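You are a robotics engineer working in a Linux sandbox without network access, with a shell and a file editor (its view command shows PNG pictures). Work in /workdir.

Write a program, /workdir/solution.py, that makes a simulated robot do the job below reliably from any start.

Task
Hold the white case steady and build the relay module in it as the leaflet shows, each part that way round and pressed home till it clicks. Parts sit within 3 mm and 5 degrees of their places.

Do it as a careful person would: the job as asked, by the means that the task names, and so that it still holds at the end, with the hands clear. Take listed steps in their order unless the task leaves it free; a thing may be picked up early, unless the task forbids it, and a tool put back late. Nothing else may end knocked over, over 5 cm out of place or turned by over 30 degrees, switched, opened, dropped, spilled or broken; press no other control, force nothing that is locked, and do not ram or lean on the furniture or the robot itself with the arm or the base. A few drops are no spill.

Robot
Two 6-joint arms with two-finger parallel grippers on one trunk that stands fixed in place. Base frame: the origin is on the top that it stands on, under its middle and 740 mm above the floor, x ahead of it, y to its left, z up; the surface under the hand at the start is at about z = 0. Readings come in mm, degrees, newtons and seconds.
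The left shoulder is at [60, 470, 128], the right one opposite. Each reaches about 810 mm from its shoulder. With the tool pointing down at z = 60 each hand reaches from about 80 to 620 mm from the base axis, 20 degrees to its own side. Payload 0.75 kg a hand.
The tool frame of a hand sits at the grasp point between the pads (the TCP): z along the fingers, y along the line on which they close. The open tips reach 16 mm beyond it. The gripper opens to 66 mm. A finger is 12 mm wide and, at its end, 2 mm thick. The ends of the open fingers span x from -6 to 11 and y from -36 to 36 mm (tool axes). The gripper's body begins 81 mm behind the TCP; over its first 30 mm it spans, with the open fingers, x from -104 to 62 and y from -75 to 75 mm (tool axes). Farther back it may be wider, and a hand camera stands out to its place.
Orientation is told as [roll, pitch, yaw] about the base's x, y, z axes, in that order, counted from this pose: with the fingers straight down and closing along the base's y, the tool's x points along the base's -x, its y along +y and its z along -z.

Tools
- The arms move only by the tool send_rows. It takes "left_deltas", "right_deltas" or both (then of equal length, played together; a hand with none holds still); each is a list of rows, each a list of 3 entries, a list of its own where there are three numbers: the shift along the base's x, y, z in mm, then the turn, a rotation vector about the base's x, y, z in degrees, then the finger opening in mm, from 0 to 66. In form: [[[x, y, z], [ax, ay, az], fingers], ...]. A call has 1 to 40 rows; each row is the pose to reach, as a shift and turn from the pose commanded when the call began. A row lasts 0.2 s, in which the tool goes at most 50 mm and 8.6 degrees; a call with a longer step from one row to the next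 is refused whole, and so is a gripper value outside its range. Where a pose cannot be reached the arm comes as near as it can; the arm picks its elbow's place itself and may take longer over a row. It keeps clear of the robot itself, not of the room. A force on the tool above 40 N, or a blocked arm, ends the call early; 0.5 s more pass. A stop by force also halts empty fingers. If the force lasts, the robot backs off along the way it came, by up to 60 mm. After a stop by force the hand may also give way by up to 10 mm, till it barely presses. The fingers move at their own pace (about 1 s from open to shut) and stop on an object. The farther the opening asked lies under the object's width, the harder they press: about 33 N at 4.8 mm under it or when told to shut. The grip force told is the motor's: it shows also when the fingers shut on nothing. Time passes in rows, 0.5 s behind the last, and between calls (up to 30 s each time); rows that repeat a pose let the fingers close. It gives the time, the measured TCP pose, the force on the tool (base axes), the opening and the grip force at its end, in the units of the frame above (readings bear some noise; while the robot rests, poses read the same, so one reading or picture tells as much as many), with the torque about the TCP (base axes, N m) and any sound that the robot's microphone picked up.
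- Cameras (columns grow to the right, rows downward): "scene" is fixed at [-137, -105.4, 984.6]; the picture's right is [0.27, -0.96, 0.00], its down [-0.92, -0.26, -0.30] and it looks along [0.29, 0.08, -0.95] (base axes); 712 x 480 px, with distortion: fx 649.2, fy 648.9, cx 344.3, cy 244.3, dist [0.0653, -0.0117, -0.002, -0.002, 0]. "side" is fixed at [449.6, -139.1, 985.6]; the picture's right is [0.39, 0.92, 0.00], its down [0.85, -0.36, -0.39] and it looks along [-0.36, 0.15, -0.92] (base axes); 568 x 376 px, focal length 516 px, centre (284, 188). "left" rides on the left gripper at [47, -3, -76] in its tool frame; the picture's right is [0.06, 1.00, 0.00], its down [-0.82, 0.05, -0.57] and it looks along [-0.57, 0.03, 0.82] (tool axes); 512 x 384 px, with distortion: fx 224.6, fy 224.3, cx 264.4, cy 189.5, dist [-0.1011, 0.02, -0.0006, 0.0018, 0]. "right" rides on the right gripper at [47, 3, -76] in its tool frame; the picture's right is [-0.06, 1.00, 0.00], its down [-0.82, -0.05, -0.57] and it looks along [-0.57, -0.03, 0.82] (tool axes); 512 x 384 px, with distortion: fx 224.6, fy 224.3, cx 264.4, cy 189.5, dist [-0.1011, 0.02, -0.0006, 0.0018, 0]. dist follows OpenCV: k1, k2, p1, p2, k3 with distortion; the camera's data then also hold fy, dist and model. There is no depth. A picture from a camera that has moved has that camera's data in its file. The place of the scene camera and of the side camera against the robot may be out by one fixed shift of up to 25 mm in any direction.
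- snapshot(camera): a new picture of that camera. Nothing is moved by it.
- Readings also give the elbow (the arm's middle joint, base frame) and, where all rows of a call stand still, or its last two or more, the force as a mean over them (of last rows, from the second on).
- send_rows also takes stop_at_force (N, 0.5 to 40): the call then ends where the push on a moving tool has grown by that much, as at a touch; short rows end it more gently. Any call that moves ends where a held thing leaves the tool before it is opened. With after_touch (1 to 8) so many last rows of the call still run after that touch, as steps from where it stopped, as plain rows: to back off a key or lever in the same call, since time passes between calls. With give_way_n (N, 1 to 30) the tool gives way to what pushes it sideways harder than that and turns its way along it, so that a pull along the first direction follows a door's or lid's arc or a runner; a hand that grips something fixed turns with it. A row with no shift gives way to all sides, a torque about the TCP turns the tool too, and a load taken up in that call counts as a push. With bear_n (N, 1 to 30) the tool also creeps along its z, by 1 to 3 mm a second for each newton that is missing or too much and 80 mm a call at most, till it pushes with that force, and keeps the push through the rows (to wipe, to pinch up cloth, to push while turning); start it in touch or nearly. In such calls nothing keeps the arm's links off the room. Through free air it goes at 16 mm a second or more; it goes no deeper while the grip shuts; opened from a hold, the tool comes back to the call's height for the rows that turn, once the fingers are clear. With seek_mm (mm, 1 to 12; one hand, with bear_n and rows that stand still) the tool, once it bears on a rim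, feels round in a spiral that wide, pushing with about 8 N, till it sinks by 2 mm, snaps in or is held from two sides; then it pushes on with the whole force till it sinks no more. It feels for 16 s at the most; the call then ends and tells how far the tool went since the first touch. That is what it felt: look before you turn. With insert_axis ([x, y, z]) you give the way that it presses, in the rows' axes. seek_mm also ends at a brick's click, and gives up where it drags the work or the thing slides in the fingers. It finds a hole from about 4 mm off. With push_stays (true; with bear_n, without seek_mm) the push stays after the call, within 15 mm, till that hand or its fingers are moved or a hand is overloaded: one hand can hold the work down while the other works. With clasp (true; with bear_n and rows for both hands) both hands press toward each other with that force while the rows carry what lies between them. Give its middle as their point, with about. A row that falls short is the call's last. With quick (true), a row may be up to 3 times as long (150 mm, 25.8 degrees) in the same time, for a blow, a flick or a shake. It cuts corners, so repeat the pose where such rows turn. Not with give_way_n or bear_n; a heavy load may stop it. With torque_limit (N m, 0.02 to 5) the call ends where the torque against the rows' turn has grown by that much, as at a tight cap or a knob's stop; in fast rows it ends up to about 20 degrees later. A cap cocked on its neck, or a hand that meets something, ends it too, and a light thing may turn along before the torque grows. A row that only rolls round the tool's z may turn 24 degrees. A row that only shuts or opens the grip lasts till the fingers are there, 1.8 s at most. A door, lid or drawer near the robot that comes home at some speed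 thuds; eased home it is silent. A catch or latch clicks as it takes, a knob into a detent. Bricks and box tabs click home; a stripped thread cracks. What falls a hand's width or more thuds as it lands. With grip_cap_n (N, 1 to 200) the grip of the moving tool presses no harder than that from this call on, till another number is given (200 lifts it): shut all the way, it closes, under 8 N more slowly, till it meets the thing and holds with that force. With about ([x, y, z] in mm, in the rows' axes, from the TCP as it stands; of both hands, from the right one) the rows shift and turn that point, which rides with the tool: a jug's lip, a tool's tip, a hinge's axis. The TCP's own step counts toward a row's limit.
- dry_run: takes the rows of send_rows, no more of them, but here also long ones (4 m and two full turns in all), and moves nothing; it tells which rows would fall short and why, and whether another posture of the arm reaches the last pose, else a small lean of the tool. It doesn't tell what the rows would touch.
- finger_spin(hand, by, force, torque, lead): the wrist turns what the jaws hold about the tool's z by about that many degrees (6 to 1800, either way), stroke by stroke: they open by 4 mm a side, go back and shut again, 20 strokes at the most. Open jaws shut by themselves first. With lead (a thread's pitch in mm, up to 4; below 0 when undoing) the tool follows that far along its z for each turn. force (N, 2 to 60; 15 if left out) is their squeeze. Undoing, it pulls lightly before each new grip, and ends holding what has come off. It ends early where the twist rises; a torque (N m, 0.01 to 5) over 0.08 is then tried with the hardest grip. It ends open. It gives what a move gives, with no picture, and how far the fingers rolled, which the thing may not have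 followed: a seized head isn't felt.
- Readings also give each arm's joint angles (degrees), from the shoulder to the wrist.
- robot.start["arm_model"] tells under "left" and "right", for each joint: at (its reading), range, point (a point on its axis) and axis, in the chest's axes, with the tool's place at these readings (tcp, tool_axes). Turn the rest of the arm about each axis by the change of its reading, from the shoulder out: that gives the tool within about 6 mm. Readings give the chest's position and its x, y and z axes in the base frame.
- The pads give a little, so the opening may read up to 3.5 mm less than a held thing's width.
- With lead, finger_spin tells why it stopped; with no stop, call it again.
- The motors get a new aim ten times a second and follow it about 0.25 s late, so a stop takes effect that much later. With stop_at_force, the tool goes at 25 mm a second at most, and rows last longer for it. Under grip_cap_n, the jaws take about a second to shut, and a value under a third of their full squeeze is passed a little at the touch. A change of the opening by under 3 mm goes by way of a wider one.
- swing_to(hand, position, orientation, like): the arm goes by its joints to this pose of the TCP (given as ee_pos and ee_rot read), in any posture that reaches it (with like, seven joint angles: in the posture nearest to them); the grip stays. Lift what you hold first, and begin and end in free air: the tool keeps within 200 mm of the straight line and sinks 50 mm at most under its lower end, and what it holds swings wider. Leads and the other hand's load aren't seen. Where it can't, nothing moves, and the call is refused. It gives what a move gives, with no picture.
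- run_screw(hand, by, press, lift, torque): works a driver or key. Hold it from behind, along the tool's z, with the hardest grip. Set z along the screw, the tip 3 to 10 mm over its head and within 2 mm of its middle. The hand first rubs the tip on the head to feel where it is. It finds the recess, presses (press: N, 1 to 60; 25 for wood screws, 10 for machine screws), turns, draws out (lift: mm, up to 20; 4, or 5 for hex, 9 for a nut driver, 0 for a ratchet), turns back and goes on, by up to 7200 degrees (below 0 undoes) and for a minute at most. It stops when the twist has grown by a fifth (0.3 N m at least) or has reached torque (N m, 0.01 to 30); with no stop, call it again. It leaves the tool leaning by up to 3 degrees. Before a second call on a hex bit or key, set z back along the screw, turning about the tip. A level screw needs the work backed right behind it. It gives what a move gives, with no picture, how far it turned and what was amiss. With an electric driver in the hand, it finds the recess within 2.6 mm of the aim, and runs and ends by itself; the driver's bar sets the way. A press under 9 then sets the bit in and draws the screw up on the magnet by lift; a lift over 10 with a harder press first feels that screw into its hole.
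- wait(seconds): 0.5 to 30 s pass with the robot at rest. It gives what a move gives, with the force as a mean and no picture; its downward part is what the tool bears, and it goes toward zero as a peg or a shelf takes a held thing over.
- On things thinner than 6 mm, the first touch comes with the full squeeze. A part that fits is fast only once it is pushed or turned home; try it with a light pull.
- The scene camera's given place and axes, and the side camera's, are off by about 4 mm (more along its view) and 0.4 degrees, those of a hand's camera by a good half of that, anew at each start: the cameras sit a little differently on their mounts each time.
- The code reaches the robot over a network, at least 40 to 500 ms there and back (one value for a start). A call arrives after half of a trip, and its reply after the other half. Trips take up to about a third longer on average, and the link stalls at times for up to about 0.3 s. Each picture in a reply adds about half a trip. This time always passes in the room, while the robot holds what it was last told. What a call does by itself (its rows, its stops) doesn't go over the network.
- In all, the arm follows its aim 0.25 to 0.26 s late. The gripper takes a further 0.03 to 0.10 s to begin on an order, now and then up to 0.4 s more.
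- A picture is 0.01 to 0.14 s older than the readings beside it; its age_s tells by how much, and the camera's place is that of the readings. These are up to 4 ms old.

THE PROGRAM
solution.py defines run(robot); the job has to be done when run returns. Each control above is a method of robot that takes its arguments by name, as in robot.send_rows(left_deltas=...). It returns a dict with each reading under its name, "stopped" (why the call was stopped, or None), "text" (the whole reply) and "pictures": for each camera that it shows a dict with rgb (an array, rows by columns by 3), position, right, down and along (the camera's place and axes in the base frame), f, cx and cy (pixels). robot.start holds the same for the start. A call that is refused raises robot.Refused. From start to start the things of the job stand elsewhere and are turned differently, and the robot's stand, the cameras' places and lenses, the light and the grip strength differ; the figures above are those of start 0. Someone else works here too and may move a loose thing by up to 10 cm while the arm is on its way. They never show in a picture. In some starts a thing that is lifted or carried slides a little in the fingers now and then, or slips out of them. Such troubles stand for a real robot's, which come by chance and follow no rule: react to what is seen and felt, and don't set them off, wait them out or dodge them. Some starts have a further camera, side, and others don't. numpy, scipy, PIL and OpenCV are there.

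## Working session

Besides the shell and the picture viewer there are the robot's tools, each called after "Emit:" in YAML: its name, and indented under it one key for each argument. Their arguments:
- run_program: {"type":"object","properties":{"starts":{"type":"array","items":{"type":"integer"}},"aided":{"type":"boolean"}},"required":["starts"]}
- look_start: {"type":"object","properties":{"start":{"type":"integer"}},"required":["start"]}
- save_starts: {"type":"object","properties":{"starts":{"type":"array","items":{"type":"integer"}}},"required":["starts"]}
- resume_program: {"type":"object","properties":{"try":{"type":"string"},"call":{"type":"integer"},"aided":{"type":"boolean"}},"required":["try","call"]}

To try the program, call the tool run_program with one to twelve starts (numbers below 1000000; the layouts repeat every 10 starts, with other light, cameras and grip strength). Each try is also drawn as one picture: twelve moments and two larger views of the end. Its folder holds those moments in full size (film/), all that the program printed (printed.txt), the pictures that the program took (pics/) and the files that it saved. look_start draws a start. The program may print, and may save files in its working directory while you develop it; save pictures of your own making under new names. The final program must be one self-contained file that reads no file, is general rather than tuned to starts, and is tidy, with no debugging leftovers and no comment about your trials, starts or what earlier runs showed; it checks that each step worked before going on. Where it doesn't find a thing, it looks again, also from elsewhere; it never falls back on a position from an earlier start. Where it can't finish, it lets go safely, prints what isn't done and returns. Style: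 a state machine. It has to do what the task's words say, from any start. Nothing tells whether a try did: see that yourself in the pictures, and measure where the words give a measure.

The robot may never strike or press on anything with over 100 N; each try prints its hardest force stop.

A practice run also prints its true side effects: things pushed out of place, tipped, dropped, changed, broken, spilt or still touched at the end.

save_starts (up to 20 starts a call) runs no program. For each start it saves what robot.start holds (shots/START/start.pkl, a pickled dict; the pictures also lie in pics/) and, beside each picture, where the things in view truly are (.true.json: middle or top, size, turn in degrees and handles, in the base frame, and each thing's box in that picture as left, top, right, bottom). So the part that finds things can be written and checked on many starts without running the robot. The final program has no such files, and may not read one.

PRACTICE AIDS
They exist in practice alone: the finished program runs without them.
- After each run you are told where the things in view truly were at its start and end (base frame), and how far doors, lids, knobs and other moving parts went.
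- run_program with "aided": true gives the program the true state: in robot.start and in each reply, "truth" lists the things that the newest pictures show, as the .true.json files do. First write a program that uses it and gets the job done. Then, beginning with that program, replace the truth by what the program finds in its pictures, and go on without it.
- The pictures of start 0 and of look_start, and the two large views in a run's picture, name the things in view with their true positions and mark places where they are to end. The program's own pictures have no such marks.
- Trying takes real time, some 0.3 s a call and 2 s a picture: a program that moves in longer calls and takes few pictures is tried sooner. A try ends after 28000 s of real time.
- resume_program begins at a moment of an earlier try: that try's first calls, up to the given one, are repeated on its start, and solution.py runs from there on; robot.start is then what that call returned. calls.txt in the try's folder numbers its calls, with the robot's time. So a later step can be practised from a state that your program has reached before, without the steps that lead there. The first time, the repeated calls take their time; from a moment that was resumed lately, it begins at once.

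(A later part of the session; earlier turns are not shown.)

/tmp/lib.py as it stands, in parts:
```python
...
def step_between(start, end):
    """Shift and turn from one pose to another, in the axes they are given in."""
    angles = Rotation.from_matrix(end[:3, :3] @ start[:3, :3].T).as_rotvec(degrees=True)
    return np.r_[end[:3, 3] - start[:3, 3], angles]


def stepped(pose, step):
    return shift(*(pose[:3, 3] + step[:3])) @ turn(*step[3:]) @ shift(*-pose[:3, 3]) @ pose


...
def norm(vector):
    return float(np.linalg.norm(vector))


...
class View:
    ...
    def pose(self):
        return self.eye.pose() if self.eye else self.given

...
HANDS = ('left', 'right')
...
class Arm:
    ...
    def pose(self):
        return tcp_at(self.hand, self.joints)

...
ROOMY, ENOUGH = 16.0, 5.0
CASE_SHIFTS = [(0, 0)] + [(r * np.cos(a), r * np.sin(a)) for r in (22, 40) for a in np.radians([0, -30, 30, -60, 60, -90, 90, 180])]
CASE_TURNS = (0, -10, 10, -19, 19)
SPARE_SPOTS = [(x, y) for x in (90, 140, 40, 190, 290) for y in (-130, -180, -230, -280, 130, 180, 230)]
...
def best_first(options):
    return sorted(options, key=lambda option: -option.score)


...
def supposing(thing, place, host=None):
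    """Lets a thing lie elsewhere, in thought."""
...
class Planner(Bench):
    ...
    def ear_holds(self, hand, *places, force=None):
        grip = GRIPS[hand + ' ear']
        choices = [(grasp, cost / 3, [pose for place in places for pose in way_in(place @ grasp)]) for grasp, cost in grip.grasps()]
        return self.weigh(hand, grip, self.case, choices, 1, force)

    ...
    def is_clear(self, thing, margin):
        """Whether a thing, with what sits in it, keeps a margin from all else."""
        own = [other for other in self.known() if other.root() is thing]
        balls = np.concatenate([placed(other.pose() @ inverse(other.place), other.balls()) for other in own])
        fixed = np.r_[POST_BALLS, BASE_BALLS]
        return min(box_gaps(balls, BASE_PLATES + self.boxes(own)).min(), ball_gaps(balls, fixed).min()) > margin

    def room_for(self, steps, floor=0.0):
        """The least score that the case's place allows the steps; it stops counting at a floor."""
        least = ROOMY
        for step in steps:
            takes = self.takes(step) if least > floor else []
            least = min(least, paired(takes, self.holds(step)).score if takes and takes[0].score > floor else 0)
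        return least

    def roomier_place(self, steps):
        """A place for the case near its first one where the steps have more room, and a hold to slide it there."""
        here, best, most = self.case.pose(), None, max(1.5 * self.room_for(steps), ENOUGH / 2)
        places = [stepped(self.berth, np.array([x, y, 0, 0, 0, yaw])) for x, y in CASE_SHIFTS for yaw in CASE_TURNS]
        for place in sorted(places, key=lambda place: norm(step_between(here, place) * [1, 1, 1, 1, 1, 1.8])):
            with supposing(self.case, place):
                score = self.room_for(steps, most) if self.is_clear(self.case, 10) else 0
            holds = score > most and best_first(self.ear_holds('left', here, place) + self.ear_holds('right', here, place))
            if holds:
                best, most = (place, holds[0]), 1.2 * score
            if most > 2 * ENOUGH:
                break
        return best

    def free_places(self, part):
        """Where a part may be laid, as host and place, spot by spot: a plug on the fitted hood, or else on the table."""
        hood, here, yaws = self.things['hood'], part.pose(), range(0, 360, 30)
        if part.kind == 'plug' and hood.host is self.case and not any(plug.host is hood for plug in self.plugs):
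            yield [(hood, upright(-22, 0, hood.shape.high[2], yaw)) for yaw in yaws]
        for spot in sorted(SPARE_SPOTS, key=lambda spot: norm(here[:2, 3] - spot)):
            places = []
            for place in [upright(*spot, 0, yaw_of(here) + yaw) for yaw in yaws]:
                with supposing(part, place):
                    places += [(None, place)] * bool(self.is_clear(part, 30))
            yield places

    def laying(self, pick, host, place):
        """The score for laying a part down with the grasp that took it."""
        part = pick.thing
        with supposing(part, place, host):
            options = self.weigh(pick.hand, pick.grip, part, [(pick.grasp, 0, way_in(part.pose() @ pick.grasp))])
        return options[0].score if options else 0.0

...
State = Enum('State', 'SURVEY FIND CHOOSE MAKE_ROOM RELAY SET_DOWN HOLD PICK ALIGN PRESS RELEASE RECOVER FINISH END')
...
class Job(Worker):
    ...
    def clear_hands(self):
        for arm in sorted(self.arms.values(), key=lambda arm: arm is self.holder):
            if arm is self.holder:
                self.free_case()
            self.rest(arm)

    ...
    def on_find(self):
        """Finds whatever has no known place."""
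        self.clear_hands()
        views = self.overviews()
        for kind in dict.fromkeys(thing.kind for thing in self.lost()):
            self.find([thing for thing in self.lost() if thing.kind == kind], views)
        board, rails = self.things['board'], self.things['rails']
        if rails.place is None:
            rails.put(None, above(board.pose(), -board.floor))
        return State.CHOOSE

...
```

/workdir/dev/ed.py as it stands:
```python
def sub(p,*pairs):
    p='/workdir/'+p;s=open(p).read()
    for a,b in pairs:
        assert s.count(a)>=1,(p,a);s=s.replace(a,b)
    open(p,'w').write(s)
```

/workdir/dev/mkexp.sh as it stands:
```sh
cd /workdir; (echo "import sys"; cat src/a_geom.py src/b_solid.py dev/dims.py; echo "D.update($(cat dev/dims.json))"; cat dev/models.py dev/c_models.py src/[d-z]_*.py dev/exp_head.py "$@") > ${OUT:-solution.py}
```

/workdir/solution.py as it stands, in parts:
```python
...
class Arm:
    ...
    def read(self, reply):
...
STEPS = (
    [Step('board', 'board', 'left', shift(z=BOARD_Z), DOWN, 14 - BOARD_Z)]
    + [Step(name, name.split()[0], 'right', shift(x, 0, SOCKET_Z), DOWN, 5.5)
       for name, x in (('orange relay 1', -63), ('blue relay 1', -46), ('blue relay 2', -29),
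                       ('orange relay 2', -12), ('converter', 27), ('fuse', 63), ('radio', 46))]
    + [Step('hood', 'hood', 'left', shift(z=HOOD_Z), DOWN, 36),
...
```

```bash
cd /workdir/dev; cat ed.py; cat > q.py <<'EOF'
from ed import sub
sub('src/i_plan.py',
("""CASE_SHIFTS = [(0, 0)] + [(r * np.cos(a), r * np.sin(a)) for r in (22, 40) for a in np.radians([0, -30, 30, -60, 60, -90, 90, 180])]
""","""CASE_SHIFTS = [(0, 0)] + [(r * np.cos(a), r * np.sin(a)) for r in (22, 40, 62, 85)
                          for a in np.radians([0, -30, 30, -60, 60, -90, 90, 180])]
"""),
("""        for place in sorted(places, key=lambda place: norm(step_between(here, place) * [1, 1, 1, 1, 1, 1.8])):
            with supposing(self.case, place):
                score = self.room_for(steps, most) if self.is_clear(self.case, 10) else 0
            holds = score > most and best_first(self.ear_holds('left', here, place) + self.ear_holds('right', here, place))
            if holds:
                best, most = (place, holds[0]), 1.2 * score
            if most > 2 * ENOUGH:
                break
        return best
""","""        for place in sorted(places, key=lambda place: norm(step_between(here, place) * [1, 1, 1, 1, 1, 1.8])):
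            if best and most > ENOUGH * (1.2 if self.is_astray(place) else 2):
                continue
            with supposing(self.case, place):
                score = self.room_for(steps, most) if self.is_clear(self.case, 10) else 0
            if score > most and (hold := self.sliding_hold(place)):
                best, most = (place, hold), 1.2 * score
        return best

    def sliding_hold(self, place):
        holds = [hold for hand in HANDS for hold in self.ear_holds(hand, self.case.pose(), place)]
        return best_first(holds)[0] if holds else None

    def is_astray(self, place):
        \"\"\"Whether a place is too far from the case's first one to leave the case there.\"\"\"
        step = step_between(self.berth, place)
        return norm(step[:2]) > 41 or abs(step[5]) > 23

    def way_back(self):
        \"\"\"A free place for the case, nearer to its first one, and a hold to slide it there.\"\"\"
        for share in (0.15, 0.3, 0.0, 0.45):
            place = stepped(self.berth, share * step_between(self.berth, self.case.pose()))
            with supposing(self.case, place):
                is_free = self.is_clear(self.case, 5)
            if is_free and (hold := self.sliding_hold(place)):
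                return place, hold
        return None
"""))
sub('src/k_job.py',
("""        self.clear_hands()
        return State.END
""","""        self.clear_hands()
        if self.berth is not None and self.case.place is not None and self.is_astray(self.case.pose()):
            self.target = self.way_back()
            if self.target:
                return State.MAKE_ROOM
        return State.END
"""))
EOF
python3 q.py && cd /workdir && OUT=/tmp/lib.py sh dev/mkexp.sh && cd dev && timeout 550 python3 plan_test.py "range(10)"
```

```text
def sub(p,*pairs):
    p='/workdir/'+p;s=open(p).read()
    for a,b in pairs:
        assert s.count(a)>=1,(p,a);s=s.replace(a,b)
    open(p,'w').write(s)
0 boa 12H ora 13H blu 13 blu 14 ora 16 con 16 fus 16 rad 16 hoo 15H dis 16H ROOM[ 11. -19. -10.] right 16 fro 8[y90p-6 y0p-54 e74]H RELAYhood[-22.   0.   0.] 9 y0p24 fro 9[y90p-24 y180p-45 e69]H RELAYhood[-22.   0.   0.] 16 y90p-0 bac 6[y90p-12 y180p-45 e73]H bac 6[y-90p-0 y0p-54 e49]H 8s
1 boa 9H ora 13H blu 13 blu 13 ora 14 con 15 fus 15 rad 15 hoo 11H dis 16H ROOM[62.  0. 19.] right 15 fro 5[y90p-6 y0p-54 e74]H fro 7[y90p-24 y180p-45 e69]H RELAYhood[-22.   0.   0.] 16 y90p-0 bac 15[y90p-18 y180p-45 e73]H bac 7[y-90p-0 y0p-54 e50]H 4s
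2 boa 13H ora 13H blu 14 blu 14 ora 15 con 15 fus 15 rad 15 hoo 15H dis 16H fro 13[y90p-6 y0p-54 e81]H ROOM[ 11. -19. -19.] right 16 RELAYhood[-22.   0.   0.] 16 y90p-0 fro 12[y-90p24 y180p-45 e63]H RELAYhood[-22.   0.   0.] 16 y90p-0 bac 15[y90p-18 y180p-45 e63]H bac 8[y-90p-0 y0p-54 e55]H 7s
3 ROOM[  0.   0. -10.] left 16 boa 12H ora 13H blu 14 blu 14 ora 15 con 15 fus 15 rad 15 hoo 12H dis 16H fro 9[y90p-30 y0p-50 e40]H RELAYhood[-22.   0.   0.] 9 y-10p24 fro 12[y90p-12 y180p-54 e92]H RELAYhood[-22.   0.   0.] 16 y90p-0 bac 8[y-90p-0 y180p-54 e65]H bac 14[y90p-18 y0p-50 e58]H 2s
4 boa 15H ora 13H blu 14 blu 14 ora 15 con 15 fus 15 rad 15 hoo 15H dis 16H ROOM[ 35. -20. -19.] right 16 fro 13[y90p-6 y0p-54 e78]H RELAYhood[-22.   0.   0.] 10 y180p-36 fro 12[y-90p24 y180p-45 e64]H RELAYhood[-22.   0.   0.] 16 y90p-0 bac 14[y90p-18 y180p-45 e65]H bac 7[y-90p-0 y0p-54 e54]H 7s
5 boa 13H ora 13H blu 14 blu 14 ora 15 con 15 fus 15 rad 15 hoo 15H dis 16H ROOM[19. 11.  0.] left 16 RELAYhood[-22.   0.  60.] 16 y90p-0 fro 5[y-90p24 y0p-50 e41]H ROOM[20. 35.  0.] left 16 RELAYhood[-22.   0.  90.] 16 y90p-6 fro 8[y-90p-0 y180p-54 e96]H RELAYhood[-22.   0.  90.] 16 y90p-6 bac 11[y90p-24 y180p-54 e61]H bac 9[y90p-18 y0p-50 e49]H 11s
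6 boa 13H ora 10H blu 11 blu 11 ora 12 con 13 fus 13 rad 13 hoo 15H dis 16H fro 13[y90p-6 y0p-54 e73]H RELAYhood[-22.   0.   0.] 16 y-90p-0 fro 9[y90p-24 y180p-45 e68]H RELAYhood[-22.   0.   0.] 16 y-90p-0 bac 15[y90p-18 y180p-45 e79]H ROOM[  0. -40. -10.] right 16 bac 9[y-90p-0 y0p-54 e62]H 3s
7 ROOM[  0.   0. -10.] left 16 boa 14H ora 13H blu 13 blu 14 ora 14 con 15 fus 15 rad 15 hoo 15H dis 16H ROOM[  0. -40. -10.] right 16 fro 6[y90p-24 y0p-45 e47]H RELAYhood[-22.   0.   0.] 12 y90p16 fro 13[y90p-6 y180p-54 e88]H RELAYhood[-22.   0.   0.] 16 y90p-0 bac 7[y-90p-0 y180p-54 e61]H bac 14[y90p-18 y0p-50 e66]H 7s
8 boa 13H ora 12H blu 13 blu 13 ora 14 con 14 fus 15 rad 15 hoo 13H dis 16H fro 8[y90p-6 y0p-54 e75]H ROOM[22.  0. 10.] right 16 RELAYhood[-22.   0.   0.] 16 y90p-0 fro 9[y-90p24 y180p-45 e64]H RELAYhood[-22.   0.   0.] 16 y90p-0 bac 11[y90p-18 y180p-45 e55]H bac 8[y-90p-0 y0p-54 e60]H 6s
9 boa 13H ora 12H blu 13 blu 14 ora 14 con 15 fus 15 rad 15 hoo 16H dis 16H ROOM[ 35. -20.  19.] right 13 RELAYhood[-22.   0.  30.] 16 y90p-0 fro 11[y-90p24 y0p-45 e59]H RELAYhood[-22.   0.   0.] 16 y90p-0 fro 11[y90p-6 y180p-54 e82]H RELAYhood[-22.   0.   0.] 16 y90p-0 bac 9[y-90p-0 y180p-54 e61]H bac 13[y90p-18 y0p-45 e55]H 6s
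```

```bash
cd /workdir; cat > dev/e21.py <<'EOF'
STEPS[1:8]=[]
TRIES_A_STEP=2
EOF
sh dev/mkexp.sh dev/e21.py; python3 -c "
import ast;ast.parse(open('solution.py').read())"
```

```text
(no output)
```

Emit:
run_program:
  starts: [40,43,46]

```text
start 40: the program ran to its end; ended at 295 s after 163 calls; force stops 0; side effects: none; picture: runs/039_start40/film.png
truly, at the start (base frame, mm): white module case middle [167.0, 38.0, 7.0], turned -64.0 degrees; green relay board middle [55.0, 281.0, 28.0], turned -89.0 degrees; orange relay middle [203.0, -155.0, 21.0], turned -76.0 degrees; blue relay middle [227.0, -248.0, 21.0], turned -76.0 degrees; blue relay middle [215.0, -201.0, 21.0], turned -76.0 degrees; orange relay middle [238.0, -294.0, 21.0], turned -76.0 degrees; silver converter module middle [155.0, -208.0, 20.0], turned -76.0 degrees; red radio module middle [144.0, -165.0, 22.0], turned -76.0 degrees; yellow fuse middle [164.0, -245.0, 19.0], turned -76.0 degrees; grey module hood middle [224.0, 262.0, 24.0], turned -103.0 degrees; black display middle [179.0, -303.0, 15.0], turned -76.0 degrees; green terminal plug middle [-67.0, -113.0, 7.0], turned -80.0 degrees; green terminal plug middle [64.0, -202.0, 7.0], turned -64.0 degrees; green terminal plug middle [-2.0, -259.0, 7.0], turned 53.0 degrees; green terminal plug middle [-30.0, -343.0, 7.0], turned 121.0 degrees; leaflet middle [384.0, 120.0, 133.0], turned -90.0 degrees
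truly, at the end (base frame, mm): white module case middle [165.0, 39.0, 7.0], turned -64.0 degrees; green relay board middle [165.0, 39.0, 24.0], turned -64.0 degrees; orange relay middle [203.0, -155.0, 21.0], turned -76.0 degrees; blue relay middle [227.0, -248.0, 21.0], turned -76.0 degrees; blue relay middle [215.0, -201.0, 21.0], turned -76.0 degrees; orange relay middle [238.0, -294.0, 21.0], turned -76.0 degrees; silver converter module middle [155.0, -208.0, 20.0], turned -76.0 degrees; red radio module middle [144.0, -165.0, 22.0], turned -76.0 degrees; yellow fuse middle [164.0, -245.0, 19.0], turned -76.0 degrees; grey module hood middle [190.0, 324.0, 24.0], turned -102.0 degrees; black display middle [179.0, -303.0, 15.0], turned -76.0 degrees; green terminal plug middle [-67.0, -113.0, 7.0], turned -80.0 degrees; green terminal plug middle [64.0, -202.0, 7.0], turned -64.0 degrees; green terminal plug middle [-2.0, -259.0, 7.0], turned 53.0 degrees; green terminal plug middle [-30.0, -343.0, 7.0], turned 121.0 degrees; leaflet middle [384.0, 120.0, 133.0], turned -90.0 degrees
PICK: the hood is not where it was
PICK: the left arm was held up: out of reach
PICK: the left arm was held up: out of reach
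Not done: hood, display, front left plug, front right plug, back right plug, back left plug
real 383s cpu 34s

start 43: the program ran to its end; ended at 795 s after 564 calls; force stops 0; side effects: none; picture: runs/039_start43/film.png
truly, at the start (base frame, mm): white module case middle [194.0, 22.0, 7.0], turned -101.0 degrees; green relay board middle [45.0, 249.0, 28.0], turned -95.0 degrees; orange relay middle [246.0, -148.0, 21.0], turned -68.0 degrees; blue relay middle [282.0, -238.0, 21.0], turned -68.0 degrees; blue relay middle [264.0, -193.0, 21.0], turned -68.0 degrees; orange relay middle [300.0, -282.0, 21.0], turned -68.0 degrees; silver converter module middle [205.0, -208.0, 20.0], turned -68.0 degrees; red radio module middle [189.0, -167.0, 22.0], turned -68.0 degrees; yellow fuse middle [220.0, -243.0, 19.0], turned -68.0 degrees; grey module hood middle [197.0, 290.0, 24.0], turned -122.0 degrees; black display middle [242.0, -299.0, 15.0], turned -68.0 degrees; green terminal plug middle [96.0, -48.0, 7.0], turned -71.0 degrees; green terminal plug middle [64.0, -191.0, 7.0], turned -108.0 degrees; green terminal plug middle [26.0, -252.0, 7.0], turned 74.0 degrees; green terminal plug middle [122.0, -367.0, 7.0], turned 80.0 degrees; leaflet middle [491.0, 94.0, 133.0], turned -93.0 degrees
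truly, at the end (base frame, mm): white module case middle [195.0, 66.0, 7.0], turned -112.0 degrees; green relay board middle [195.0, 66.0, 24.0], turned -112.0 degrees; orange relay middle [246.0, -149.0, 21.0], turned -69.0 degrees; blue relay middle [281.0, -238.0, 21.0], turned -69.0 degrees; blue relay middle [264.0, -193.0, 21.0], turned -69.0 degrees; orange relay middle [299.0, -283.0, 21.0], turned -69.0 degrees; silver converter module middle [205.0, -208.0, 20.0], turned -69.0 degrees; red radio module middle [189.0, -167.0, 22.0], turned -69.0 degrees; yellow fuse middle [219.0, -243.0, 19.0], turned -69.0 degrees; grey module hood middle [195.0, 66.0, 34.0], turned -111.0 degrees; black display middle [182.0, 32.0, 61.0], turned -111.0 degrees; green terminal plug middle [253.0, 82.0, 22.0], turned 68.0 degrees; green terminal plug middle [164.0, 117.0, 22.0], turned -112.0 degrees; green terminal plug middle [227.0, 15.0, 22.0], turned 69.0 degrees; green terminal plug middle [138.0, 50.0, 22.0], turned -112.0 degrees; parts holder middle [247.0, -226.0, 6.0], turned -69.0 degrees
FIND: the plug 4 is nowhere to be seen
PICK: the plug 3 has moved
PRESS: the plug 3 did not click home
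  ! 548 ['heard: pop']
The module is built.
real 1040s cpu 73s

start 46: the program ran to its end; ended at 414 s after 271 calls; force stops 0; side effects: none; picture: runs/039_start46/film.png
truly, at the start (base frame, mm): white module case middle [187.0, 30.0, 7.0], turned -67.0 degrees; green relay board middle [-15.0, 231.0, 28.0], turned -110.0 degrees; orange relay middle [266.0, -163.0, 21.0], turned -88.0 degrees; blue relay middle [269.0, -259.0, 21.0], turned -88.0 degrees; blue relay middle [267.0, -211.0, 21.0], turned -88.0 degrees; orange relay middle [270.0, -307.0, 21.0], turned -88.0 degrees; silver converter module middle [207.0, -205.0, 20.0], turned -88.0 degrees; red radio module middle [206.0, -161.0, 22.0], turned -88.0 degrees; yellow fuse middle [208.0, -243.0, 19.0], turned -88.0 degrees; grey module hood middle [196.0, 259.0, 24.0], turned -121.0 degrees; black display middle [210.0, -303.0, 15.0], turned -88.0 degrees; green terminal plug middle [89.0, -126.0, 7.0], turned -95.0 degrees; green terminal plug middle [42.0, -226.0, 7.0], turned -57.0 degrees; green terminal plug middle [7.0, -300.0, 7.0], turned 81.0 degrees; green terminal plug middle [-43.0, -245.0, 7.0], turned 82.0 degrees; leaflet middle [445.0, -12.0, 133.0], turned -97.0 degrees
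truly, at the end (base frame, mm): white module case middle [189.0, 45.0, 7.0], turned -58.0 degrees; green relay board middle [189.0, 45.0, 24.0], turned -58.0 degrees; orange relay middle [265.0, -165.0, 21.0], turned -89.0 degrees; blue relay middle [267.0, -261.0, 21.0], turned -89.0 degrees; blue relay middle [266.0, -213.0, 21.0], turned -89.0 degrees; orange relay middle [268.0, -309.0, 21.0], turned -89.0 degrees; silver converter module middle [206.0, -207.0, 20.0], turned -89.0 degrees; red radio module middle [205.0, -163.0, 22.0], turned -89.0 degrees; yellow fuse middle [207.0, -245.0, 19.0], turned -89.0 degrees; grey module hood middle [189.0, 45.0, 34.0], turned -57.0 degrees; black display middle [209.0, 15.0, 61.0], turned -58.0 degrees; green terminal plug middle [89.0, -126.0, 7.0], turned -95.0 degrees; green terminal plug middle [42.0, -226.0, 7.0], turned -57.0 degrees; green terminal plug middle [7.0, -300.0, 7.0], turned 81.0 degrees; green terminal plug middle [129.0, 50.0, 22.0], turned -58.0 degrees; parts holder middle [239.0, -238.0, 6.0], turned -89.0 degrees
RELAY: the right arm was held up: out of reach
CHOOSE: there is no room to put the front right plug in
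CHOOSE: there is no room to put the front right plug in
Not done: front right plug, back right plug, back left plug
real 587s cpu 60s
```

```bash
cd /workdir/runs; grep -v "^   rate" 039_start43/trace.txt | awk '/CK.*CHOOSE display/{f=1} f' | cut -c1-200 | grep -v "^   see" | head -220
```

```text
CK 189 (189) CHOOSE display 459s
  ! 190 ['every row is in reach']
  ! 191 ['every row is in reach']
  ! 192 ['every row is in reach']
  ! 193 ['every row is in reach']
  ! 194 ['every row is in reach']
  ! 195 ['every row is in reach']
  ! 196 ['every row is in reach']
  plan 11 take 11 plug 1 y-90p24 hold 16 y0p-45 x (-89.3, 0)
CK 196 (196) HOLD front left plug 461s
CK 211 (211) PICK front left plug 486s
CK 221 (221) ALIGN front left plug 509s
  offset 225 16.0 [ 1.5  0.  -5.2] [ 0.3 -0.6  0.4] F [-0.1  2.8  2.7] case [202.1  14.7  -0.9] -101.3 [ 1.7  0.  -4.8]
  offset 229 10.6 [-1.8  0.   1.4] [-0.1  0.2 -0.4] F [  0.  -13.5   0.2] case [202.5  14.6  -0.7] -101.3 [ 1.  -1.4 -4.7]
  offset 232 11.8 [ 0.3  0.  -1.1] [-0.1 -0.2 -0. ] F [ 0.7 -2.2 -3.3] case [202.3  14.6  -0.6] -101.4 [ 0.3 -0.8 -4.1]
  offset 236 11.3 [-1.   0.   2.1] [-0.6  0.3  0. ] F [ -0.4 -12.6  -1.6] case [202.8  14.5  -0.4] -101.4 [ 0.8  0.1 -4.3]
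  offset 239 9.8 [-0.4  0.  -0.7] [-0.1 -0.3  0. ] F [-0.7  4.5 -3.3] case [202.7  14.4  -0.4] -101.4 [ 0.9 -0.6 -4.6]
CK 239 (239) PRESS front left plug 553s
  offset 239 9.8 [-0.4  0.  -0.7] [-0.1 -0.3  0. ] F [-0.7  4.5 -3.3] case [202.7  14.4  -0.4] -101.4 [ 0.9 -0.6 -4.6]
  offset 241 8.8 [-0.3  0.   0.8] [-0.2 -0.   0.3] F [-2.5 13.2 -0.9] case [203.2  14.4  -0.1] -101.4 [ 1.5 -1.  -4.6]
  offset 243 7.3 [0.  0.  0.8] [-0.2  0.   0. ] F [-6.8 14.  -0.9] case [203.9  14.4  -0.2] -101.2 [ 6.3 -2.6 -0.3]
  offset 245 5.7 [0.1 0.  0.6] [ 0.1  0.2 -0.1] F [-9.8  7.6 -3.5] case [203.3  14.5  -0.2] -101.0 [ 7.3 -0.9 -0.1]
  ! 246 ['heard: snap']
  offset 247 1.8 [-0.2  0.   0.7] [ 0.4  0.1 -0.4] F [-11.8  10.3  -3.5] case [203.5  14.5  -0.3] -100.7 [11.6 -1.5 -0.7]
CK 249 (249) RELEASE front left plug 571s
CK 252 (252) CHOOSE front left plug 576s
  ! 253 ['left hand would fall short: row 1 (row 1: the arm would meet the other arm; short by 127.0 mm and 38.0 degrees; no clear posture reaches the last pose from here)']
  ! 254 ['left hand would fall short: row 1 (row 1: the arm would meet the other arm; short by 79.0 mm and 55.0 degrees; no clear posture reaches the last pose from here)']
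  ! 255 ['left hand would fall short: row 1 (row 1: the arm would meet the other arm; short by 130.0 mm and 41.0 degrees; no clear posture reaches the last pose from here)']
  ! 256 ['left hand would fall short: row 1 (row 1: the arm would meet the other arm; short by 125.0 mm and 35.0 degrees; no clear posture reaches the last pose from here)']
  ! 257 ['left hand would fall short: row 1 (row 1: the arm would meet the other arm; short by 88.0 mm and 62.0 degrees; no clear posture reaches the last pose from here)']
CK 257 (257) MAKE_ROOM front right plug 582s
 chart [ 0.9 -0.   0.1  1.5 -3.5 -2.1  0.6  0.5  0.1 -2.7 -0.6  3.3] [15.2 -8.3  1.1] [('tray', 248, -229, -69), ('case', 198, 55, -110), ('leaflet', 497, 90, -93), ('plug 2', 28, -255, 72), ('plug 3'
CK 279 (279) CHOOSE front right plug 624s
  ! 280 ['every row is in reach']
  ! 281 ['every row is in reach']
  ! 282 ['every row is in reach']
  ! 283 ['every row is in reach']
  ! 284 ['every row is in reach']
  ! 285 ['every row is in reach']
  ! 286 ['every row is in reach']
  ! 287 ['every row is in reach']
  ! 288 ['every row is in reach']
  ! 289 ['every row is in reach']
  ! 290 ["right hand would fall short: row 1 (row 1: the arm would meet the robot's body; short by 5.0 mm and 1.0 degrees; no clear posture reaches the last pose from here; it does with the tool turne
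  ! 291 ['every row is in reach']
CK 291 (291) RELAY front right plug 626s
CK 309 (309) CHOOSE front right plug 652s
  plan 12 take 15 plug 4 y90p-12 hold 13 y180p-54 x (89.3, 0)
CK 309 (309) HOLD front right plug 652s
CK 320 (320) PICK front right plug 664s
CK 333 (333) ALIGN front right plug 687s
  offset 337 15.3 [0.9 0.  0.8] [-0.  -0.2  0.2] F [ 0.1 -1.9  3.4] case [199.7  56.9   1.2] -110.7 [-1.1 -2.6  3.1]
  offset 341 9.9 [1.1 0.  0. ] [-0.3  0.  -0.4] F [ 0.5 -9.2 -1. ] case [199.8  57.5   1. ] -110.5 [-0.7 -2.8  2.6]
  offset 345 10.6 [-0.4  0.  -0.9] [-0.5  0.1  0.8] F [ 1.3 -6.   1.4] case [199.8  57.4   1.3] -110.6 [-0.2 -1.7  2.5]
  offset 346 10.7 [-0.5  0.  -0.8] [-0.7  0.1  0.8] F [ 1.3 -6.   1.4] case [199.9  57.2   1.4] -110.6 [-0.2 -1.7  2.5]
  offset 347 10.7 [-0.7  0.  -0.7] [-0.9  0.1  0.7] F [ 1.3 -6.   1.4] case [199.9  57.1   1.6] -110.6 [-0.2 -1.7  2.5]
CK 347 (347) PRESS front right plug 708s
  offset 347 10.7 [-0.7  0.  -0.7] [-0.9  0.1  0.7] F [ 1.3 -6.   1.4] case [199.9  57.1   1.6] -110.6 [-0.2 -1.7  2.5]
  offset 349 5.8 [-0.5  0.  -0.5] [-0.3 -0.  -0.3] F [-2.6  5.4  2.5] case [199.7  57.1   1.7] -110.4 [-1.8 -1.8  3.8]
  offset 351 5.8 [-0.3  0.  -0.6] [-0.7  0.1 -0.1] F [-8.8  6.1  3.9] case [200.   57.    1.7] -110.3 [ 6.1 -5.4 -0.8]
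  offset 353 6.1 [ 0.   0.  -0.6] [-0.9 -0.1 -0.1] F [-11.2   7.2   4.2] case [200.6  57.    1.7] -110.2 [ 9.6 -7.7  1.3]
  offset 355 6.1 [ 0.3  0.  -0.6] [-0.6  0.   0.3] F [-13.1   6.9   2.2] case [202.   56.5   1.6] -110.7 [14.4 -5.9  1.6]
  offset 357 6.1 [ 0.7  0.  -0.8] [-0.7 -0.   0.1] F [-17.5   5.6   4.6] case [202.3  56.3   1.5] -110.9 [ 16.2 -10.3   0.9]
  ! 358 ['heard: snap']
  offset 359 -1.7 [-0.6  0.  -2.7] [-0.1  0.3 -0.6] F [-17.3  11.6  -1. ] case [198.4  58.    2.4] -110.8 [16.9 -8.1 -0.4]
CK 361 (361) RELEASE front right plug 725s
CK 364 (364) CHOOSE front right plug 730s
  ! 365 ['left hand would fall short: row 1 (row 1: the arm would meet the other arm; short by 24.0 mm and 6.0 degrees; no clear posture reaches the last pose from here; it does with the tool turned b
  ! 366 ['left hand would fall short: row 1 (row 1: joint 6 at its end (1 is at the shoulder); short by 36.0 mm and 35.0 degrees; no clear posture reaches the last pose from here; it does with the too
  ! 367 ['left hand would fall short: row 1 (row 1: the arm would meet the other arm; short by 17.0 mm and 4.0 degrees; no clear posture reaches the last pose from here; it does with the tool turned b
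  ! 368 ['left hand would fall short: row 1 (row 1: joint 6 at its end (1 is at the shoulder); short by 37.0 mm and 37.0 degrees; another posture of the arm reaches the last pose)']
  ! 369 ['left hand would fall short: row 1 (row 1: the arm would meet the other arm; short by 24.0 mm and 6.0 degrees; no clear posture reaches the last pose from here; it does with the tool turned b
  ! 370 ['every row is in reach']
CK 370 (370) RELAY back right plug 732s
CK 395 (395) CHOOSE back right plug 761s
  plan 10 take 13 plug 2 y90p-24 hold 13 y180p-54 x (89.3, 0)
CK 395 (395) HOLD back right plug 761s
CK 405 (405) PICK back right plug 768s
CK 417 (417) ALIGN back right plug 790s
  offset 422 14.2 [-1.6  0.  -4.4] [ 0.1  0.7 -0.6] F [-0.8  3.3  1.5] case [198.3  58.7   0.4] -110.7 [-0.9  0.1  2.9]
  offset 426 8.8 [-0.8  0.  -2.9] [-0.3 -0.   0.2] F [  9.1 -16.   -1.9] case [198.3  58.5   0.4] -110.6 [-1.4  1.2  3.3]
  offset 430 10.6 [-0.4  0.  -3. ] [-0.4  0.3 -0. ] F [-2.7  4.6  0.3] case [198.3  58.7   0.5] -110.5 [-1.5  0.3  2.7]
  offset 434 11.1 [-0.5  0.  -1. ] [ 0.1 -0.1  0.2] F [ 2.  -3.2  2.5] case [198.5  58.6   0.5] -110.6 [-2.  -0.1  2. ]
  offset 436 11.7 [ 0.4  0.  -1.1] [ 0.3 -0.2  0.3] F [ 0.1 -1.5  0.1] case [198.1  59.    0.7] -110.6 [-0.6  0.8  2.9]
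CK 436 (436) PRESS back right plug 836s
  offset 436 11.7 [ 0.4  0.  -1.1] [ 0.3 -0.2  0.3] F [ 0.1 -1.5  0.1] case [198.1  59.    0.7] -110.6 [-0.6  0.8  2.9]
  offset 438 6.9 [-1.2  0.  -1.6] [ 0.2 -0.3 -0. ] F [  9.7 -15.4  -3.1] case [198.   58.5   0.6] -110.5 [-1.5 -0.8  2.5]
  offset 440 5.1 [ 0.3  0.  -1.5] [ 0.1  0.1 -0.2] F [ 6.5 -0.8 -6.9] case [198.9  59.7   1.3] -110.2 [-4.3  1.9  1.1]
  offset 442 3.7 [-0.2  0.  -1.4] [0.2 0.1 0.1] F [ 18.5 -18.7  -0.7] case [198.3  60.4   1.6] -110.4 [-8.1  4.9  0.5]
  ! 443 ['heard: snap']
  offset 444 -0.1 [ 0.5  0.  -1.5] [-0.1  0.1 -0.1] F [ 15.9 -11.3  -4.3] case [199.8  60.1   1.4] -110.3 [-10.6   2.8   0. ]
CK 446 (446) RELEASE back right plug 851s
CK 449 (449) CHOOSE back right plug 856s
  ! 450 ['every row is in reach']
  ! 451 ["right hand would fall short: row 1 (row 1: the arm can't take that pose from this posture; short by 61.0 mm and 56.0 degrees; another posture of the arm reaches the last pose)"]
  ! 452 ['every row is in reach']
  ! 453 ["right hand would fall short: row 1 (row 1: the arm can't take that pose from this posture; short by 65.0 mm and 63.0 degrees; another posture of the arm reaches the last pose)"]
  plan 10 take 12 plug 3 y-90p-0 hold 13 y0p-54 x (-89.3, 0)
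CK 453 (453) HOLD back left plug 857s
CK 467 (467) PICK back left plug 874s
PICK: the plug 3 has moved
CK 469 (469) RECOVER back left plug 881s
CK 473 (473) CHOOSE back left plug 886s
  ! 474 ['every row is in reach']
  ! 475 ['right hand would fall short: row 1 (row 1: joint 6 at its end (1 is at the shoulder); short by 82.0 mm and 64.0 degrees; another posture of the arm reaches the last pose)']
  ! 476 ['right hand would fall short: row 1 (row 1: joint 6 at its end (1 is at the shoulder); short by 84.0 mm and 64.0 degrees; another posture of the arm reaches the last pose)']
  ! 477 ['every row is in reach']
  ! 478 ['right hand would fall short: row 1 (row 1: joint 6 at its end (1 is at the shoulder); short by 80.0 mm and 63.0 degrees; another posture of the arm reaches the last pose)']
  ! 479 ['every row is in reach']
  ! 480 ['every row is in reach']
  ! 481 ['right hand would fall short: row 1 (row 1: joint 6 at its end (1 is at the shoulder); short by 85.0 mm and 66.0 degrees; no clear posture reaches the last pose from here; it does with the to
  plan 9 take 12 plug 3 y90p-0 hold 13 y0p-54 x (-89.3, 0)
CK 481 (481) HOLD back left plug 887s
CK 495 (495) PICK back left plug 904s
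CK 507 (507) ALIGN back left plug 920s
  offset 511 18.1 [-1.1  0.   1.9] [ 0.1  0.1 -0.2] F [ -6.4 -14.   -0.6] case [201.5  62.5  -0.1] -110.3 [ 1.6 -1.8  0.6]
  offset 514 10.7 [-0.1  0.  -0.1] [ 0.4 -0.   0.8] F [ 7.2 19.7  0.5] case [201.4  62.8  -0.4] -110.5 [ 1.1 -0.3  0. ]
CK 514 (514) PRESS back left plug 936s
  offset 514 10.7 [-0.1  0.  -0.1] [ 0.4 -0.   0.8] F [ 7.2 19.7  0.5] case [201.4  62.8  -0.4] -110.5 [ 1.1 -0.3  0. ]
  offset 516 8.5 [-2.2  0.   3.8] [0.4 0.5 0.2] F [ 7.3 13.5  1.5] case [201.   62.8   0.2] -110.5 [-0.2 -1.1 -0.4]
PRESS: the plug 3 did not click home
CK 518 (518) RECOVER back left plug 940s
  offset 520 8.6 [-2.6  0.   0.8] [0.5 0.6 0.2] F [ 0.2 -0.6 -0.4] case [201.   62.9   0. ] -110.6 [-1.3  0.6 -0.2]
CK 526 (526) CHOOSE back left plug 959s
  plan 3 take 10 plug 3 y90p-0 hold 5 y0p-54 x (-89.3, 0)
CK 526 (526) HOLD back left plug 959s
CK 533 (533) PICK back left plug 967s
CK 533 (533) ALIGN back left plug 967s
  offset 537 14.8 [-1.3  0.  -0.9] [ 0.1 -0.3 -0.1] F [-1.  -5.3  1. ] case [201.3  62.7  -0.6] -110.4 [-0.3  2.1  5.2]
  offset 541 9.7 [-3.9  0.   2.4] [0.2 1.2 0.9] F [ -3.6 -10.8   0.2] case [200.9  62.8  -0.4] -110.7 [-0.9  2.1  5.3]
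  offset 545 10.1 [ 0.2  0.  -2. ] [ 0.  -0.1  0.2] F [ 0.6  1.1 -2.8] case [201.   62.7  -0.6] -110.8 [-0.3  1.8  6.4]
  offset 547 11.1 [-0.   0.  -0.6] [ 0.2 -0.1  0.2] F [ 3.5  8.4 -2.8] case [201.1  62.8  -0.6] -110.8 [-1.2  2.7  5.8]
CK 547 (547) PRESS back left plug 997s
  offset 547 11.1 [-0.   0.  -0.6] [ 0.2 -0.1  0.2] F [ 3.5  8.4 -2.8] case [201.1  62.8  -0.6] -110.8 [-1.2  2.7  5.8]
  ! 548 ['heard: pop']
  offset 549 8.0 [ 0.3  0.  -1.3] [ 0.  -0.1 -0.1] F [ 7.8 17.2  2.2] case [200.8  62.6   0.5] -110.7 [-0.4  1.9  5. ]
  ! 550 ['heard: snap']
  offset 551 6.7 [ 0.6  0.  -1. ] [ 0.1 -0.1  0. ] F [ 6.9 -0.3 -1. ] case [200.2  63.   -0.4] -111.1 [-9.9  4.3 -1.6]
  offset 551 6.7 [ 0.6  0.  -1. ] [ 0.1 -0.1  0. ] F [ 6.9 -0.3 -1. ] case [200.2  63.   -0.4] -111.1 [-9.9  4.3 -1.6]
  offset 553 5.0 [ 0.3  0.  -1. ] [ 0.1 -0.   0.1] F [ 9.3 -3.6  1.2] case [200.2  63.3  -0.6] -111.3 [-11.7   5.6  -1. ]
  offset 553 5.0 [ 0.3  0.  -1. ] [ 0.1 -0.   0.1] F [ 9.3 -3.6  1.2] case [200.2  63.3  -0.6] -111.3 [-11.7   5.6  -1. ]
  ! 554 ['heard: snap']
  offset 555 0.7 [ 0.3  0.  -1. ] [0.1 0.2 0.2] F [16.7  9.2  7.9] case [200.   63.1  -0.6] -111.5 [-13.6   7.6  -4.3]
CK 557 (557) RELEASE back left plug 1015s
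CK 560 (560) CHOOSE back left plug 1022s
  plan 3 take 10 plug 3 y90p-0 hold 5 y0p-54 x (-89.3, 0)
CK 560 (560) FINISH  1022s
 chart [ 0.6  0.   0.1  1.6 -3.5 -2.1  0.6  0.5 -0.  -3.  -0.5  3.3] [16.2 -8.1  1.3] [('tray', 249, -229, -69), ('case', 200, 59, -111), ('leaflet', 498, 91, -93)]
The module is built.
real 1040s cpu 73s
```

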